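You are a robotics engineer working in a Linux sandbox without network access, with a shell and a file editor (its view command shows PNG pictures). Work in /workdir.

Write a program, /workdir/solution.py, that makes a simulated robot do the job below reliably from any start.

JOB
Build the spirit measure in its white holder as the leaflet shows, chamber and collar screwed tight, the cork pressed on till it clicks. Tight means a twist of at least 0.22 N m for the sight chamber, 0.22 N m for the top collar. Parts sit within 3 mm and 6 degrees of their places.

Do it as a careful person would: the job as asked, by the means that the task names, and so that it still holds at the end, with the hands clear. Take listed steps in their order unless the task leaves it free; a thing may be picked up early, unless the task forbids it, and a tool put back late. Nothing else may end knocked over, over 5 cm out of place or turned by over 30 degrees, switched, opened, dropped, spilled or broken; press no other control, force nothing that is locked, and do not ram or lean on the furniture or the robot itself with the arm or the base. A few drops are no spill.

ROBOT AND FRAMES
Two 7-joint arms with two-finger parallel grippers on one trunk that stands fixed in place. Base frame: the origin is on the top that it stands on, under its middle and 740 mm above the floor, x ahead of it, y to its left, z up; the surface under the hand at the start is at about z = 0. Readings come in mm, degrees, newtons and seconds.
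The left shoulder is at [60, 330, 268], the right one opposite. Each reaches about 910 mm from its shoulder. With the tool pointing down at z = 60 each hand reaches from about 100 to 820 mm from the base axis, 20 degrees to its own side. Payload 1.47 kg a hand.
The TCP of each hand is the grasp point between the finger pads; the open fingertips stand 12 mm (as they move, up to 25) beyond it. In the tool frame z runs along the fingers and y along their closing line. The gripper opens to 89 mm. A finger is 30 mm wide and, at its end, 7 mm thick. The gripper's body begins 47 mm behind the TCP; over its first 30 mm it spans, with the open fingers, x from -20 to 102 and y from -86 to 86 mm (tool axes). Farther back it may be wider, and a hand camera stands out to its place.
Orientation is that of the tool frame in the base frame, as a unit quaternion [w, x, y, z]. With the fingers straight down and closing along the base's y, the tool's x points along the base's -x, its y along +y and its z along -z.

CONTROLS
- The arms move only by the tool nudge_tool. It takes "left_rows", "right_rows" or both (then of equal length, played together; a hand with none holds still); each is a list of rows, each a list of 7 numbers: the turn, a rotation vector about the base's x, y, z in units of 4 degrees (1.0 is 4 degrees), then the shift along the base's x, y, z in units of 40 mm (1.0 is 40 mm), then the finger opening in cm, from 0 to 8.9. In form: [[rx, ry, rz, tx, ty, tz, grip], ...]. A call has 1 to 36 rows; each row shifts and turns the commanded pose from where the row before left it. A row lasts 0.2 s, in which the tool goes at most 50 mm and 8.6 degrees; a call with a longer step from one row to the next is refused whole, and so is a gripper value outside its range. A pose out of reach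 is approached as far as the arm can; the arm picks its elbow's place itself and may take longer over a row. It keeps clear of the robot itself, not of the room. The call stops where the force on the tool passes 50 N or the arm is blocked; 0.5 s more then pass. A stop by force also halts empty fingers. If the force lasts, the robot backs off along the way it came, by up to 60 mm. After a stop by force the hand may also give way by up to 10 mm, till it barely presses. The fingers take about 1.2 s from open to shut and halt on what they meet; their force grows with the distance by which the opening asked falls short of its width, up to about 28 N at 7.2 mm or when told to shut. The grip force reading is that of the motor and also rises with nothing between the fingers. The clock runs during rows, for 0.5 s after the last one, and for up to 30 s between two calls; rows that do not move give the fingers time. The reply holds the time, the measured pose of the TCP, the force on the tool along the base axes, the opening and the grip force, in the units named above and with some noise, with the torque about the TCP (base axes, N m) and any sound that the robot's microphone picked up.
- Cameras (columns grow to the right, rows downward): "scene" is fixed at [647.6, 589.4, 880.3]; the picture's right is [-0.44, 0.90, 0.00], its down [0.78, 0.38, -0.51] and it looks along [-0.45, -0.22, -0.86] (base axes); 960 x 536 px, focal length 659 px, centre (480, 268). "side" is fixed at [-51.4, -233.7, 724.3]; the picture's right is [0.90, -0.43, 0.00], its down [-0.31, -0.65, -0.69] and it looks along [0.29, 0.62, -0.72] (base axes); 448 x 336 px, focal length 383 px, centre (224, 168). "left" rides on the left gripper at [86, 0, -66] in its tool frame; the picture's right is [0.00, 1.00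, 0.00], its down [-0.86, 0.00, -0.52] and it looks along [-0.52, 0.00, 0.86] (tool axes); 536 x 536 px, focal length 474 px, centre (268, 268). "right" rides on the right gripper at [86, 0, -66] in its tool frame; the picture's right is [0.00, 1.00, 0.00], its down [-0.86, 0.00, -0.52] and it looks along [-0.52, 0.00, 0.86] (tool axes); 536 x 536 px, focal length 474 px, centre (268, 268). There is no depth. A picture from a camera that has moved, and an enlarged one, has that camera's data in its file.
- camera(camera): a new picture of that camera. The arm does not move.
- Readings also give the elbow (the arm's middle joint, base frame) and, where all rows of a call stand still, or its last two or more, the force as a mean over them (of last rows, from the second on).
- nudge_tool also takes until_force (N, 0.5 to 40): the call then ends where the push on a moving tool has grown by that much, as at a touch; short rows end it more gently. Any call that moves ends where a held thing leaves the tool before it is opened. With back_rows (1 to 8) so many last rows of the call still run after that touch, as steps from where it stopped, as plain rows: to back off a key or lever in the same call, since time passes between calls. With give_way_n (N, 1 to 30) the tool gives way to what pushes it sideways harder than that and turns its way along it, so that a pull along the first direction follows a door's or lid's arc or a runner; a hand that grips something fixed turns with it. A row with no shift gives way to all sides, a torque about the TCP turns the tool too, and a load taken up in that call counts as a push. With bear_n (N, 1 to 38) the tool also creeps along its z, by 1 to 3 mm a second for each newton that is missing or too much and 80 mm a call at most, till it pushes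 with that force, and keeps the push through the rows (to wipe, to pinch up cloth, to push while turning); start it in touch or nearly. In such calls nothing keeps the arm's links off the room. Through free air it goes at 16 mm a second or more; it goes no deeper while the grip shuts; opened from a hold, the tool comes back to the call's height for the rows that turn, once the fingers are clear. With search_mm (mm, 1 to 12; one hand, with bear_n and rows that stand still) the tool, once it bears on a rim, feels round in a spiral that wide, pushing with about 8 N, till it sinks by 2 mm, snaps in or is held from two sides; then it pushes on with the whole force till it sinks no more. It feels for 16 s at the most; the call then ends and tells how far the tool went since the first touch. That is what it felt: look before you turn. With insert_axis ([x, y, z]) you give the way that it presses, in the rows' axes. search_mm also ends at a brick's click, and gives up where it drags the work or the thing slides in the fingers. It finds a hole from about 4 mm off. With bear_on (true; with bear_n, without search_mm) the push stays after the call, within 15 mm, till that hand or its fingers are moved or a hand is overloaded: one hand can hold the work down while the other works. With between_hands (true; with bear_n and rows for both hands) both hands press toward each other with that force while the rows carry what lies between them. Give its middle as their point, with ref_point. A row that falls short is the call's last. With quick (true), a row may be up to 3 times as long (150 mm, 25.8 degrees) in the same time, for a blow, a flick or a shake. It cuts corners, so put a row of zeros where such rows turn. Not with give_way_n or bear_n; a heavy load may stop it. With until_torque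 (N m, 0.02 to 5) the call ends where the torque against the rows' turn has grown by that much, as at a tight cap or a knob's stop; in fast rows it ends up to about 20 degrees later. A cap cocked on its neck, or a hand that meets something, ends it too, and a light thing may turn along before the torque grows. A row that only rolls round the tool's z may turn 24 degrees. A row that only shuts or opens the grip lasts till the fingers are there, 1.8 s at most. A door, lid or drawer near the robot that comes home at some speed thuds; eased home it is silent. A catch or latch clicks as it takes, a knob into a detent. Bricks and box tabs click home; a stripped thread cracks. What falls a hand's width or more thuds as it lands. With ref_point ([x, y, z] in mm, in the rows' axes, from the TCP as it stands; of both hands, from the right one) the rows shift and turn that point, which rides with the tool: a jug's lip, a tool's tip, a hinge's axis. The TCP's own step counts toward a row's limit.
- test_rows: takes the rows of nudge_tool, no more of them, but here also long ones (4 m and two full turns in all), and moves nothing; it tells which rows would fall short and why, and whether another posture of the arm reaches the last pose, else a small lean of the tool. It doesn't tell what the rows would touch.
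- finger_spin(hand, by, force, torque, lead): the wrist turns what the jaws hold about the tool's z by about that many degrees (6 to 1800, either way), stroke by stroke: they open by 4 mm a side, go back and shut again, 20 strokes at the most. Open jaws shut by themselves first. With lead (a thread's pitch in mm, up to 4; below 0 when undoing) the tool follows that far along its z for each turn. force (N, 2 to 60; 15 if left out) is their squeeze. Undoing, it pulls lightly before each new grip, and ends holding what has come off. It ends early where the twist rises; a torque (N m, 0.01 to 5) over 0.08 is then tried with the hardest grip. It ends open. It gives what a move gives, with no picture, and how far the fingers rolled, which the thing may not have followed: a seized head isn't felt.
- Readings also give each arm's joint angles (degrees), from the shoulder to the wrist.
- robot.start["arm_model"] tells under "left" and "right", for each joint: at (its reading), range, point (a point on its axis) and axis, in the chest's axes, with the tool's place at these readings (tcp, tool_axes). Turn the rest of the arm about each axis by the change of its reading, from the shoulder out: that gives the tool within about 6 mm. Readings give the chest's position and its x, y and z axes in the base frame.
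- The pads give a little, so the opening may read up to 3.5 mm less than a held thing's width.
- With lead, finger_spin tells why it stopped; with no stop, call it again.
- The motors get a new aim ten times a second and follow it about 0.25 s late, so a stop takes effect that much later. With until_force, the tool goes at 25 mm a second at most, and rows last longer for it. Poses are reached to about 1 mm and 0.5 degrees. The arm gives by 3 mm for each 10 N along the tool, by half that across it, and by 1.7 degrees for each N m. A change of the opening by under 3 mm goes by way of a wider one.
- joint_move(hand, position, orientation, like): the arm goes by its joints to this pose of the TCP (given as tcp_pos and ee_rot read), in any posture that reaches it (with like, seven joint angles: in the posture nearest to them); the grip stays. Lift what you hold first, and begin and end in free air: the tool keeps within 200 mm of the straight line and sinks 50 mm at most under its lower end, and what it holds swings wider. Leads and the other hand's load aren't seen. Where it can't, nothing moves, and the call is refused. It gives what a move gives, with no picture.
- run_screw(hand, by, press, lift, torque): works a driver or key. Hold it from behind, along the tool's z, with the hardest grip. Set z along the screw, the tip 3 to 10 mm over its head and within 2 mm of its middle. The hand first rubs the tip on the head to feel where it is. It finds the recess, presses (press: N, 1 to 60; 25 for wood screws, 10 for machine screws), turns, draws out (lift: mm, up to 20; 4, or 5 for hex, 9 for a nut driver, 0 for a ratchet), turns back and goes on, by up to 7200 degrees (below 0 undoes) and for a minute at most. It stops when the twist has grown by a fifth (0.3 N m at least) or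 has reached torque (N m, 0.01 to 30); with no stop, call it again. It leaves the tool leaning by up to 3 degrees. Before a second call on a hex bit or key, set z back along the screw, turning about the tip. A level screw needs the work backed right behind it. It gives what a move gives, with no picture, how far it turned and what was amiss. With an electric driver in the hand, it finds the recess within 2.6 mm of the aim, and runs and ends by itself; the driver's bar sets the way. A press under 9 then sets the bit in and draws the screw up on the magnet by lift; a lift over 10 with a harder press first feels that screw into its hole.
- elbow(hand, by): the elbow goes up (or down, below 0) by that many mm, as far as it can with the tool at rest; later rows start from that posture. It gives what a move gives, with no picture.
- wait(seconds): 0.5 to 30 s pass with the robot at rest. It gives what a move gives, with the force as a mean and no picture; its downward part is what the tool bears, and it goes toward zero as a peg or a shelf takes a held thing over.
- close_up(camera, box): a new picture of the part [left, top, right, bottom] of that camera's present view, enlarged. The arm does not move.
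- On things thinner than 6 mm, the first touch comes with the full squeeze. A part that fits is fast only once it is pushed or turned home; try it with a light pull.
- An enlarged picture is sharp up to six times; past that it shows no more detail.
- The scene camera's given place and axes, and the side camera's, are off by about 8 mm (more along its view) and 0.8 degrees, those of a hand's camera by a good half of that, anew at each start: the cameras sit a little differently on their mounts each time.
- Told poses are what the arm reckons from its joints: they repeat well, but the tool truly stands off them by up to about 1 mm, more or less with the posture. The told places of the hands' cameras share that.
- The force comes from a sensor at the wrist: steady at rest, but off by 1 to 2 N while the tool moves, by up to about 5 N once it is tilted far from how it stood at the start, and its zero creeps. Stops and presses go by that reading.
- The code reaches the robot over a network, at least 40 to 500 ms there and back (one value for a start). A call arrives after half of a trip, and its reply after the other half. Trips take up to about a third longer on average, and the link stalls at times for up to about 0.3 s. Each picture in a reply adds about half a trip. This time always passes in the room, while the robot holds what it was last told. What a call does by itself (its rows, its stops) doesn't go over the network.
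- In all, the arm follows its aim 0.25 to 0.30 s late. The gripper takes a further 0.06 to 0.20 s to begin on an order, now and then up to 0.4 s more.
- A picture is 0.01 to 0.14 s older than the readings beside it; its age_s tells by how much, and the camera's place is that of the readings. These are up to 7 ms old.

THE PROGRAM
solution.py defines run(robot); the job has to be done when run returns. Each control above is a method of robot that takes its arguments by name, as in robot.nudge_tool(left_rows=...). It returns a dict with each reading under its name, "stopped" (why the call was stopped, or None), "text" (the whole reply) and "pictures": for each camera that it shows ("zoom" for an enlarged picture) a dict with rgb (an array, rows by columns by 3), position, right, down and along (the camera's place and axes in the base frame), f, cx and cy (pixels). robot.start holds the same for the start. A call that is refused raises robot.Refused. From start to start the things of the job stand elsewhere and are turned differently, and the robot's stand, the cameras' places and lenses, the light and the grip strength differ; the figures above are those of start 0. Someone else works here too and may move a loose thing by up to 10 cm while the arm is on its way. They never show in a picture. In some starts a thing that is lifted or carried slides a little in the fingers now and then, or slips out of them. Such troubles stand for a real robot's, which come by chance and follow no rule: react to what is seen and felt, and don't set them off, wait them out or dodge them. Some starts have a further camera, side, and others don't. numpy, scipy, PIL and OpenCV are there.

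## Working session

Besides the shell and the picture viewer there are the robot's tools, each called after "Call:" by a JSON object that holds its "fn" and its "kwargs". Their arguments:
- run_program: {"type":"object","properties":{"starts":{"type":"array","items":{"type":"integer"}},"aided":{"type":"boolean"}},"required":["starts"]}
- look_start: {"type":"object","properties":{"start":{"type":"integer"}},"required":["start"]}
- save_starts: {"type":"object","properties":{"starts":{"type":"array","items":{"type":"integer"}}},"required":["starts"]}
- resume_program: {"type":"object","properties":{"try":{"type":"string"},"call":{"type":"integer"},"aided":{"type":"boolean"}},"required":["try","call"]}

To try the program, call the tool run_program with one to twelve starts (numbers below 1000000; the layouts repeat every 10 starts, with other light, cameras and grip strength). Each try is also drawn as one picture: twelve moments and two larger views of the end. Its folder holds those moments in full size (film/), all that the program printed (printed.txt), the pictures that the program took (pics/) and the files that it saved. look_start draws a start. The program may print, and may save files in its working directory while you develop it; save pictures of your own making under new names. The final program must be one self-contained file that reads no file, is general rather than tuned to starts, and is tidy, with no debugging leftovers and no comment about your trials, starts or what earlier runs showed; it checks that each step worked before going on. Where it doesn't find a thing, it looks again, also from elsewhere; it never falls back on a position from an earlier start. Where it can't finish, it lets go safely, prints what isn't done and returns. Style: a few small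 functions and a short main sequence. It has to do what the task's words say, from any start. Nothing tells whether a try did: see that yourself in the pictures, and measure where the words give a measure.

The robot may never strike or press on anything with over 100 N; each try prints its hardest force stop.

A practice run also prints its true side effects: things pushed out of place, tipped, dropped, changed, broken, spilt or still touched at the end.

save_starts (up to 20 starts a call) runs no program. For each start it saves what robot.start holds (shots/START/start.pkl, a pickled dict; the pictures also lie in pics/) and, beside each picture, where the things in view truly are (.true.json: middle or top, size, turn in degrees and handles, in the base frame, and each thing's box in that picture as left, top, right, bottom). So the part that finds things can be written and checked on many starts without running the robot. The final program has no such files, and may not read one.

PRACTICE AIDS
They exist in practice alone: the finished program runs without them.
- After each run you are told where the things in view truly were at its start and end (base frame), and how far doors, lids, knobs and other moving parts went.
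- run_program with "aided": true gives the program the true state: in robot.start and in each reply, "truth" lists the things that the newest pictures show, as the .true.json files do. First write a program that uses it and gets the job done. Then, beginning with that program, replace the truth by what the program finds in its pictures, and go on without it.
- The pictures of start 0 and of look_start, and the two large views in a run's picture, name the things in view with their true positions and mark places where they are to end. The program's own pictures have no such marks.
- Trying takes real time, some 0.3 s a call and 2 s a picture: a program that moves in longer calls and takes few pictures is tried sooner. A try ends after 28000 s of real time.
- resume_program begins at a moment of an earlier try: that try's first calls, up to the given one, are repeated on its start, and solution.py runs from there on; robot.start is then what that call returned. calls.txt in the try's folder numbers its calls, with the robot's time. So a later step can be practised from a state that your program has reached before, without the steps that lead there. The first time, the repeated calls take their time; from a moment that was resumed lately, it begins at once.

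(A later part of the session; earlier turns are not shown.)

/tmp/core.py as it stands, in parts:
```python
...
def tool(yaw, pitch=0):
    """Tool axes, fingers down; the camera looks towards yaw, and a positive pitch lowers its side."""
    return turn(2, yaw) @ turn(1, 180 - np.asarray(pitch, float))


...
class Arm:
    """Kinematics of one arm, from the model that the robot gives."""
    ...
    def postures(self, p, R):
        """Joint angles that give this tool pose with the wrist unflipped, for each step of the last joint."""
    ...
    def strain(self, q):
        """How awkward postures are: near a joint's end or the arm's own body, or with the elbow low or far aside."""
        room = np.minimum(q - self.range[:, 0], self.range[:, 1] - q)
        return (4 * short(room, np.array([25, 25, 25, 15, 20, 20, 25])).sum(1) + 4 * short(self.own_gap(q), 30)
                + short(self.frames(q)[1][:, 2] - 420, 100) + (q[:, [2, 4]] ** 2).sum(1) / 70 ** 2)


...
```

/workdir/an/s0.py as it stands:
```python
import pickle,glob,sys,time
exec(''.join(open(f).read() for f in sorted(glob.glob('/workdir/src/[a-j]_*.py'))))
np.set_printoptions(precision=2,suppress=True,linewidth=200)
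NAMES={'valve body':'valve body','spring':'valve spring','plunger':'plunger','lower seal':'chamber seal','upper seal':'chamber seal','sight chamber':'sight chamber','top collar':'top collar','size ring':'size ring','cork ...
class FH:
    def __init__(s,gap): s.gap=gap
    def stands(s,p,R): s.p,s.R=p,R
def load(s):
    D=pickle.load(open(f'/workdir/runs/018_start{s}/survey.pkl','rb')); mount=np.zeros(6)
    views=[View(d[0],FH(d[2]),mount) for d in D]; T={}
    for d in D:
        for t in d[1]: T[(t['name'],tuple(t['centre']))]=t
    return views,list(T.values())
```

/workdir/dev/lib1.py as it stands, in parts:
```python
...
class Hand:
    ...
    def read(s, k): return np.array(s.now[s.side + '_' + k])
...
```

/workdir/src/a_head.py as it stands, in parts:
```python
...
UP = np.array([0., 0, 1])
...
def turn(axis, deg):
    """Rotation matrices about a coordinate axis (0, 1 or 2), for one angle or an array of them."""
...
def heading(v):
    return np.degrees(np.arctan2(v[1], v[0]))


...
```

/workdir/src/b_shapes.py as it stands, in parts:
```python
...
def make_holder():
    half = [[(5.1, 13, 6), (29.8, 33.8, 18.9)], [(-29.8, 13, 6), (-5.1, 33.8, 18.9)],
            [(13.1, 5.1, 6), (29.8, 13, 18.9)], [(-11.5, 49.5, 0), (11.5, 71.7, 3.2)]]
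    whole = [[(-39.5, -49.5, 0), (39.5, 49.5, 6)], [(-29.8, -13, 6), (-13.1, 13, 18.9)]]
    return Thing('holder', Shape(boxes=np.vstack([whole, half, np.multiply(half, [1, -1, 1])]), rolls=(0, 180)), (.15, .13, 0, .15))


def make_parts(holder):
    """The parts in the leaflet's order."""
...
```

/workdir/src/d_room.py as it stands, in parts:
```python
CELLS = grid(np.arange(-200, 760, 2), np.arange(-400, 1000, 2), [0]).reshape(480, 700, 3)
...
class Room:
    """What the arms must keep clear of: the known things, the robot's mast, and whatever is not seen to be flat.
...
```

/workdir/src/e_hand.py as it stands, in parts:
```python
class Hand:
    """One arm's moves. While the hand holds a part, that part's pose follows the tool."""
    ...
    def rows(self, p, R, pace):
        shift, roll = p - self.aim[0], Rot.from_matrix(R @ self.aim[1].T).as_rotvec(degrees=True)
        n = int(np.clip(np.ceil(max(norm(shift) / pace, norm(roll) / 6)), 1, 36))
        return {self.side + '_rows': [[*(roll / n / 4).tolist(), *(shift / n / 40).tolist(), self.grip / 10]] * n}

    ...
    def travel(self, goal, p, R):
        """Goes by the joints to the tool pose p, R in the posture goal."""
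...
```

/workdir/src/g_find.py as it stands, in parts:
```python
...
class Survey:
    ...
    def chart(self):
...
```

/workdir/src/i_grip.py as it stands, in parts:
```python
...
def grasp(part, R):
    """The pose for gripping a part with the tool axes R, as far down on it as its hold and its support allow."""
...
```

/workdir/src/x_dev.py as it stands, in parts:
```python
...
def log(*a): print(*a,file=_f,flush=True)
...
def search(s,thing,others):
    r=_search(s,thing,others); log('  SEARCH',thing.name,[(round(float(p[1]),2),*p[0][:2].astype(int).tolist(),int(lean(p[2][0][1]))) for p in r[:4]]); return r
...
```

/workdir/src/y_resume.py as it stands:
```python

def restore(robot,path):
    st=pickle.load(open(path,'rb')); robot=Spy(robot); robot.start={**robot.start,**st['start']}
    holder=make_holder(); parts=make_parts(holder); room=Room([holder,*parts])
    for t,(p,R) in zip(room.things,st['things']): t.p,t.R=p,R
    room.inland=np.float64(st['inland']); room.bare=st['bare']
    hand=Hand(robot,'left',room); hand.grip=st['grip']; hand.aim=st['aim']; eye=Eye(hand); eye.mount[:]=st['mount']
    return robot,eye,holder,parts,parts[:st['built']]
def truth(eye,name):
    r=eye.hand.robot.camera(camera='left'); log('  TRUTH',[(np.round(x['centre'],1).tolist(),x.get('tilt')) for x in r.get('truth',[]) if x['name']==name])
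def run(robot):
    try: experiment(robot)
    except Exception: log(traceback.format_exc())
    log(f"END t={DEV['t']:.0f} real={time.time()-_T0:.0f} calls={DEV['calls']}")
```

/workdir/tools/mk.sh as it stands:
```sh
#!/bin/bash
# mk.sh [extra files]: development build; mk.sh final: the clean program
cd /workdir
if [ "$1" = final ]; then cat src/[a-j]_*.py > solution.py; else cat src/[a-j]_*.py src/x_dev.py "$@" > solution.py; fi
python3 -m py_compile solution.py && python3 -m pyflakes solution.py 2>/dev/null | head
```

Call:
{"fn": "run_program", "kwargs": {"starts": [0], "aided": true}}

```text
start 0: the program ran to its end; ended at 34 s after 54 calls; force stops 0; side effects: none; picture: runs/025_start0/film.png
truly, at the start (base frame, mm): valve body middle [121.0, 202.0, 30.0], turned -70.0 degrees; valve spring middle [196.0, 595.0, 13.0], turned -118.0 degrees; plunger middle [147.0, 558.0, 25.0], turned 119.0 degrees; chamber seal middle [318.0, 580.0, 21.0], turned -3.0 degrees; chamber seal middle [314.0, 500.0, 21.0], turned -3.0 degrees; size ring middle [389.0, 370.0, 6.0], turned -146.0 degrees; sight chamber middle [221.0, 296.0, 34.0], turned -58.0 degrees; top collar middle [97.0, 79.0, 27.0], turned 56.0 degrees; bottle cork middle [216.0, 356.0, 13.0], turned -73.0 degrees; linen organiser middle [152.0, 860.0, 18.0], turned -180.0 degrees; shaker mat middle [255.0, -15.0, 3.0], turned -90.0 degrees; small shaker middle [250.0, -203.0, 68.0], turned -90.0 degrees; shaker leaflet middle [559.0, -230.0, 133.0], turned -90.0 degrees; measure leaflet middle [611.0, 313.0, 133.0], turned -89.0 degrees; divider middle [380.0, 695.0, 34.0], turned 180.0 degrees; divider rest middle [380.0, 695.0, 10.0], turned 180.0 degrees
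truly, at the end (base frame, mm): valve body middle [121.0, 202.0, 30.0], turned -70.0 degrees; valve spring middle [196.0, 595.0, 13.0], turned -118.0 degrees; plunger middle [147.0, 558.0, 25.0], turned 119.0 degrees; chamber seal middle [318.0, 580.0, 21.0], turned -3.0 degrees; chamber seal middle [314.0, 500.0, 21.0], turned -3.0 degrees; size ring middle [389.0, 370.0, 6.0], turned -146.0 degrees; sight chamber middle [221.0, 296.0, 34.0], turned -58.0 degrees; top collar middle [97.0, 79.0, 27.0], turned 56.0 degrees; bottle cork middle [216.0, 356.0, 13.0], turned -73.0 degrees; shaker mat middle [255.0, -15.0, 3.0], turned -90.0 degrees; drying board middle [356.0, 537.0, 16.0], turned -93.0 degrees; divider middle [380.0, 695.0, 34.0], turned 180.0 degrees; divider rest middle [380.0, 695.0, 10.0], turned 180.0 degrees; small shaker middle [250.0, -203.0, 68.0], turned -90.0 degrees; shaker leaflet middle [559.0, -230.0, 133.0], turned -90.0 degrees; measure leaflet middle [611.0, 313.0, 133.0], turned -89.0 degrees
```

```bash
cd /workdir && cat runs/025_start0/log.txt | cut -c1-200
```

```text
RESULT 0  z25: 180J/136 z45: 171J/138 z65: 162J/176 z100: 141J/156 z150: 129B/130
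RESULT 10  z25: 140B/112 z45: 122J/134 z65: 112J/126 z100: 110B/112 z150: 110B/112
RESULT 20  z25: 96B/100 z45: 96B/100 z65: 108J/100 z100: 95B/100 z150: 90B/100
RESULT 30  z25: 81J/100 z45: 89B/100 z65: 89B/100 z100: 78B/100 z150: 78B/100
RESULT 44  z25: 83B/100 z45: 89B/100 z65: 89B/100 z100: 78B/100 z150: 78B/100
RESULT 58  z25: 85B/100 z45: 88B/100 z65: 88B/100 z100: 76B/100 z150: 76B/100
RESULT -44  z25: 95B/114 z45: 95B/114 z65: 89B/114 z100: 88B/114 z150: 101B/114
RESULT -58  z25: 85B/100 z45: 88B/100 z65: 88B/100 z100: 76B/100 z150: 78B/100
```

```bash
cd /workdir && cat > ex/e3.py <<'E'
import re
def run(robot):
    room=Room([]); hand=Hand(robot,'left',room); b=np.array([60,330,0.]); out=[]
    room.chart(np.ones(CELLS.shape[:2],bool))
    hand.grip=44
    for bearing in (120,150,90,30,0,-30,-60,-80,-100,-117,-135,-155):
      u=turn(2,bearing)[:,0]
      for pitch in (30,):
        R=tool(bearing+180,pitch); p0=b+u*140+UP*170
        q=hand.arm.postures(p0,R)
        if not len(q): log('none',bearing,pitch); continue
        q=q[np.argmin(hand.arm.strain(q))]
        hand.route=lambda g:[g]
        try: hand.travel(q,p0,R)
        except Trouble as e: log('trouble',bearing,e); continue
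      line=''
      for pitch,z in ((30,25),(30,45),(30,65),(30,100),(44,65),(20,25),(20,65),(-58,25)):
            R=tool(bearing+180,pitch) 
            a=b+u*140+UP*z; c=b+u*40+UP*z
            if pitch<0: continue
            r1=hand.rows(a,R,1000)['left_rows'][:1]; n=len(hand.rows(a,R,1000)['left_rows']); rows=r1*n+[[0,0,0,*((c-a)/10/40).tolist(),4.4]]*10
            t=robot.test_rows(left_rows=rows)['text']; m=re.search(r'row (\d+): ([^;]*); short by ([\d.]+)',t)
            if not m: line+=f' z{z}: free'; continue
            k=int(m[1]); r=140-10*max(k-n,0)+float(m[3]); 
            line+=f" p{pitch}z{z}: {r:.0f}{'B' if 'body' in m[2] else 'J'}"
      log('RESULT',bearing,line)
E
tools/mk.sh ex/e3.py
```

```text
(no output)
```

Call:
{"fn": "run_program", "kwargs": {"starts": [0], "aided": true}}

```text
start 0: the program ran to its end; ended at 36 s after 98 calls; force stops 0; side effects: none; picture: runs/026_start0/film.png
truly, at the start (base frame, mm): valve body middle [121.0, 202.0, 30.0], turned -70.0 degrees; valve spring middle [196.0, 595.0, 13.0], turned -118.0 degrees; plunger middle [147.0, 558.0, 25.0], turned 119.0 degrees; chamber seal middle [318.0, 580.0, 21.0], turned -3.0 degrees; chamber seal middle [314.0, 500.0, 21.0], turned -3.0 degrees; size ring middle [389.0, 370.0, 6.0], turned -146.0 degrees; sight chamber middle [221.0, 296.0, 34.0], turned -58.0 degrees; top collar middle [97.0, 79.0, 27.0], turned 56.0 degrees; bottle cork middle [216.0, 356.0, 13.0], turned -73.0 degrees; linen organiser middle [152.0, 860.0, 18.0], turned -180.0 degrees; shaker mat middle [255.0, -15.0, 3.0], turned -90.0 degrees; small shaker middle [250.0, -203.0, 68.0], turned -90.0 degrees; shaker leaflet middle [559.0, -230.0, 133.0],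 turned -90.0 degrees; measure leaflet middle [611.0, 313.0, 133.0], turned -89.0 degrees; divider middle [380.0, 695.0, 34.0], turned 180.0 degrees; divider rest middle [380.0, 695.0, 10.0], turned 180.0 degrees
truly, at the end (base frame, mm): valve body middle [121.0, 202.0, 30.0], turned -70.0 degrees; valve spring middle [196.0, 595.0, 13.0], turned -118.0 degrees; plunger middle [147.0, 558.0, 25.0], turned 119.0 degrees; chamber seal middle [318.0, 580.0, 21.0], turned -3.0 degrees; chamber seal middle [314.0, 500.0, 21.0], turned -3.0 degrees; size ring middle [389.0, 370.0, 6.0], turned -146.0 degrees; sight chamber middle [221.0, 296.0, 34.0], turned -58.0 degrees; top collar middle [97.0, 79.0, 27.0], turned 56.0 degrees; bottle cork middle [216.0, 356.0, 13.0], turned -73.0 degrees; shaker mat middle [255.0, -15.0, 3.0], turned -90.0 degrees; small shaker middle [250.0, -203.0, 68.0], turned -90.0 degrees; shaker leaflet middle [559.0, -230.0, 133.0], turned -90.0 degrees; measure leaflet middle [611.0, 313.0, 133.0], turned -89.0 degrees
```

```bash
cd /workdir && cat runs/026_start0/log.txt | cut -c1-200
```

```text
RESULT 120  p30z25: 89B p30z45: 95B p30z65: 95B p30z100: 89B p44z65: 96B p20z25: 90B p20z65: 108J
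RESULT 150  p30z25: 96B p30z45: 103B p30z65: 103B p30z100: 95B p44z65: 100B p20z25: 96B p20z65: 108J
RESULT 90  p30z25: 75J p30z45: 83B p30z65: 83B p30z100: 78B p44z65: 80B p20z25: 90B p20z65: 90B
RESULT 30  p30z25: 85B p30z45: 91B p30z65: 91B p30z100: 78B p44z65: 90B p20z25: 98B p20z65: 108J
RESULT 0  p30z25: 80J p30z45: 86B p30z65: 86B p30z100: 78B p44z65: 86B p20z25: 98B p20z65: 108J
RESULT -30  p30z25: 85B p30z45: 91B p30z65: 91B p30z100: 79B p44z65: 90B p20z25: 95B p20z65: 108J
RESULT -60  p30z25: 81J p30z45: 89B p30z65: 89B p30z100: 78B p44z65: 89B p20z25: 90B p20z65: 89B
RESULT -80  p30z25: 76J p30z45: 82B p30z65: 83B p30z100: 76B p44z65: 84B p20z25: 90B p20z65: 88B
RESULT -100  p30z25: 84B p30z45: 90B p30z65: 90B p30z100: 84B p44z65: 162B p20z25: 91J p20z65: 108J
RESULT -117  p30z25: 90B p30z45: 97B p30z65: 97B p30z100: 90B p44z65: 97B p20z25: 95B p20z65: 108J
RESULT -135  p30z25: 95B p30z45: 101B p30z65: 101B p30z100: 95B p44z65: 100B p20z25: 99J p20z65: 108J
RESULT -155  p30z25: 96B p30z45: 102B p30z65: 102B p30z100: 95B p44z65: 100B p20z25: 118J p20z65: 106B
```

```bash
cd /workdir && cat > /tmp/t.py <<'E'
exec(open('/workdir/an/s0.py').read())
for r in ['020_start0','021_start1','021_start2','021_start3','021_start4']:
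    st=pickle.load(open(sorted(glob.glob(f'runs/{r}/state_*'))[0],'rb'))['start']
    a=Arm(st,'left'); print(r,a.shoulder,st['chest position'])
E
python3 /tmp/t.py; grep -a "test_rows left" runs/021_start4/log.txt | head -1 | cut -c150-
```

```text
020_start0 [ 60.1 329.8 268. ] [0.1, -0.2, 268.0]
021_start1 [ 60.  330.1 268. ] [-0.0, 0.1, 268.0]
021_start2 [ 60.1 330.  268.1] [0.1, 0.0, 268.1]
021_start3 [ 59.9 330.  267.9] [-0.1, -0.0, 267.9]
021_start4 [ 60.1 330.1 267.8] [0.1, 0.1, 267.8]
es the last pose from here; it does with the tool turned by [-13.
```

```bash
cd /workdir && cat > ex/e4.py <<'E'
def experiment(robot):
    robot,eye,holder,parts,built=restore(robot,'/workdir/runs/021_start4/state_187.pkl'); hand=eye.hand
    hand.aim=hand.p,hand.R; hand.grip=43.8; log(hand.p,hand.q,parts[0].p)
    for pitch in (20,30,44,58):
      for yaw in (45,60,75):
        p,R=grasp(parts[0],tool(yaw,pitch))
        t=robot._r.test_rows(**hand.rows(p,R,6))['text']; log('RESULT',pitch,yaw,p,t[:330])
E
tools/mk.sh src/y_resume.py ex/e4.py; grep -n "" runs/021_start4/calls.txt | sed -n 187,191p
```

```text
187:187 337.4 s close_up
188:188 344.5 s nudge_tool
189:189 346.1 s joint_move
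190:190 346.3 s test_rows
191:191 347.4 s joint_move
```

Call:
{"fn": "resume_program", "kwargs": {"try": "021_start4", "call": 189, "aided": true}}

```text
start 4: the program ran to its end; ended at 348 s after 12 calls; force stops 0; side effects: none; picture: runs/027_start4/film.png
truly, at the start (base frame, mm): valve body middle [94.0, 223.0, 30.0], turned 82.0 degrees; valve spring middle [225.0, 561.0, 13.0], turned -162.0 degrees; plunger middle [364.0, 549.0, 25.0], turned -43.0 degrees; chamber seal middle [306.0, 497.0, 21.0], turned 8.0 degrees; chamber seal middle [318.0, 418.0, 21.0], turned 8.0 degrees; size ring middle [425.0, 280.0, 6.0], turned 66.0 degrees; sight chamber middle [368.0, 191.0, 34.0], turned 141.0 degrees; top collar middle [249.0, 122.0, 27.0], turned 150.0 degrees; bottle cork middle [208.0, 301.0, 13.0], turned -6.0 degrees; linen organiser middle [152.0, 810.0, 18.0], turned -180.0 degrees; shaker mat middle [255.0, -65.0, 3.0], turned -90.0 degrees; divider middle [380.0, 645.0, 34.0], turned 180.0 degrees; divider rest middle [380.0, 645.0, 10.0], turned 180.0 degrees; measure leaflet middle [593.0, 321.0, 133.0], turned -91.0 degrees
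truly, at the end (base frame, mm): valve body middle [10.0, 232.0, 30.0], turned 86.0 degrees; valve spring middle [225.0, 561.0, 13.0], turned -162.0 degrees; plunger middle [364.0, 549.0, 25.0], turned -43.0 degrees; chamber seal middle [306.0, 497.0, 21.0], turned 8.0 degrees; chamber seal middle [318.0, 418.0, 21.0], turned 8.0 degrees; size ring middle [425.0, 280.0, 6.0], turned 66.0 degrees; sight chamber middle [368.0, 191.0, 34.0], turned 141.0 degrees; top collar middle [249.0, 122.0, 27.0], turned 150.0 degrees; bottle cork middle [208.0, 301.0, 13.0], turned -6.0 degrees; grip block middle [335.0, -480.0, 61.0], turned -90.0 degrees; mixing ball middle [335.0, -558.0, 26.0], turned 0.0 degrees; shaker tray middle [285.0, -480.0, 7.0], turned -90.0 degrees; shaker mat middle [255.0, -65.0, 3.0], turned -90.0 degrees; neck seal middle [335.0, -402.0, 9.0], turned 0.0 degrees; drying board middle [352.0, 463.0, 16.0], turned -82.0 degrees; small shaker middle [250.0, -253.0, 68.0], turned -90.0 degrees
```

```bash
cd /workdir && cat runs/027_start4/log.txt | cut -c1-330
```

```text
[  7.6 214.2 151. ] [113.9 -39.    2.9 162.7  -0.1  86.1  -4.2] [ 18.  232.4   0. ]
RESULT 20 45 [ 20.4 234.9  68.7] left hand would fall short: row 11, 12, 13, 14, 15 (row 11: the arm would meet the robot's body; short by 6.0 mm and 1.0 degrees; no clear posture reaches the last pose from here)
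RESULT 20 60 [ 19.7 235.4  68.7] left hand would fall short: row 14, 15 (row 14: the arm would meet the robot's body; short by 6.0 mm and 1.0 degrees; no clear posture reaches the last pose from here; it does with the tool turned by [14.0, 24.0, 10.0] degrees about the base axes)
RESULT 20 75 [ 18.8 235.7  68.7] every row is in reach
RESULT 30 45 [ 18.3 232.7  69. ] left hand would fall short: row 12, 13, 14, 15 (row 12: the arm would meet the robot's body; short by 6.0 mm and 1.0 degrees; no clear posture reaches the last pose from here)
RESULT 30 60 [ 18.2 232.8  69. ] left hand would fall short: row 15 (row 15: the arm would meet the robot's body; short by 6.0 mm and 0.0 degrees; no clear posture reaches the last pose from here; it does with the tool turned by [-13.0, 8.0, 0.0] degrees about the base axes)
RESULT 30 75 [ 18.1 232.9  69. ] every row is in reach
RESULT 44 45 [ 15.3 229.8  68.1] left hand would fall short: row 12, 13, 14, 15 (row 12: the arm would meet the robot's body; short by 4.0 mm and 1.0 degrees; no clear posture reaches the last pose from here; it does with the tool turned by [-21.0, 21.0, 0.0] degrees about the base axes)
RESULT 44 60 [ 16.1 229.2  68.1] left hand would fall short: row 15 (row 15: the arm would meet the robot's body; short by 5.0 mm and 1.0 degrees; no clear posture reaches the last pose from here; it does with the tool turned by [-13.0, 8.0, 0.0] degrees about the base axes)
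RESULT 44 75 [ 17.  228.8  68.1] every row is in reach
RESULT 58 45 [ 12.5 227.   65.8] left hand would fall short: row 13, 14, 15 (row 13: the arm would meet the robot's body; short by 5.0 mm and 2.0 degrees; no clear posture reaches the last pose from here; it does with the tool turned by [11.0, -4.0, 9.0] degrees about the base axes)
RESULT 58 60 [ 14.1 225.8  65.8] every row is in reach
RESULT 58 75 [ 16.  225.   65.8] left hand would fall short: row 8, 9, 10, 11, 12, 13, 14, 15 (row 8: the arm would meet the robot's body; short by 6.0 mm and 2.0 degrees; no clear posture reaches the last pose from here; it does with the tool turned by [-2.0, -8.0, -13.0] degrees about the base axes)
END t=0 real=228 calls=0
```

```bash
cd /workdir && cp -r src old/src_v1 && cat > /tmp/t.py <<'E'
exec(open('/workdir/an/s0.py').read())
from scipy.spatial import ConvexHull
holder=make_holder()
for part in make_parts(holder):
    s=part.shape; H=ConvexHull(s.rims); out={}
    for eq,simp in zip(H.equations,H.simplices):
        n=eq[:3]; d=-(eq[3]+n@s.middle)
        q=s.middle+n*d
        if (H.equations[:,:3]@q+H.equations[:,3]).max()<.02:
            tilt=np.degrees(np.arccos(-n[2])); roll=-heading(n) if len(s.boxes) and 1<tilt<179 else 0
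            out[(round(tilt),round(roll/5)*5)]=round(d,1)
    print(part.name,s.middle,out)
E
python3 /tmp/t.py
```

```text
valve body [ 0.63 -0.05 28.34] {(76, -175): np.float64(18.7), (103, -40): np.float64(20.7), (76, -165): np.float64(18.7), (76, -170): np.float64(18.7), (76, 165): np.float64(18.6), (115, 90): np.float64(25.9), (109, 0): np.float64(22.7), (109, -5): np.float64(22.7), (76, 170): np.float64(18.7), (76, 175): np.float64(18.7), (103, 40): np.float64(20.6), (116, 95): np.float64(25.9), (116, 85): np.float64(25.9), (116, -95): np.float64(26.0), (116, -85): np.float64(25.9), (109, 5): np.float64(22.7), (115, -90): np.float64(26.0), (0, 0): np.float64(28.3), (180, 0): np.float64(31.7)}
spring [-2.58  0.59 11.52] {(91, 0): np.float64(7.3), (0, 0): np.float64(11.5), (90, 0): np.float64(9.2), (180, 0): np.float64(14.5), (145, 0): np.float64(16.1), (179, 0): np.float64(14.5)}
plunger [-0.03 -0.07 24.26] {(90, 0): np.float64(8.9), (180, 0): np.float64(25.7), (0, 0): np.float64(24.3)}
lower seal [0.24 0.24 2.87] {(90, 0): np.float64(19.3), (180, 0): np.float64(3.1), (0, 0): np.float64(2.9)}
sight chamber [ 0.42  0.27 32.69] {(90, 0): np.float64(19.1), (180, 0): np.float64(35.3), (0, 0): np.float64(32.7)}
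upper seal [0.24 0.24 2.87] {(90, 0): np.float64(19.3), (180, 0): np.float64(3.1), (0, 0): np.float64(2.9)}
top collar [-0.06  0.04 18.79] {(112, 0): np.float64(18.6), (111, 0): np.float64(18.6), (90, 0): np.float64(20.0), (180, 0): np.float64(35.2), (0, 0): np.float64(18.8)}
size ring [-0.04 -0.04  4.85] {(90, 0): np.float64(22.0), (180, 0): np.float64(6.2), (0, 0): np.float64(4.8)}
cork [ 0.12 -0.02 11.76] {(95, 0): np.float64(12.0), (0, 0): np.float64(11.8), (180, 0): np.float64(14.2)}
```

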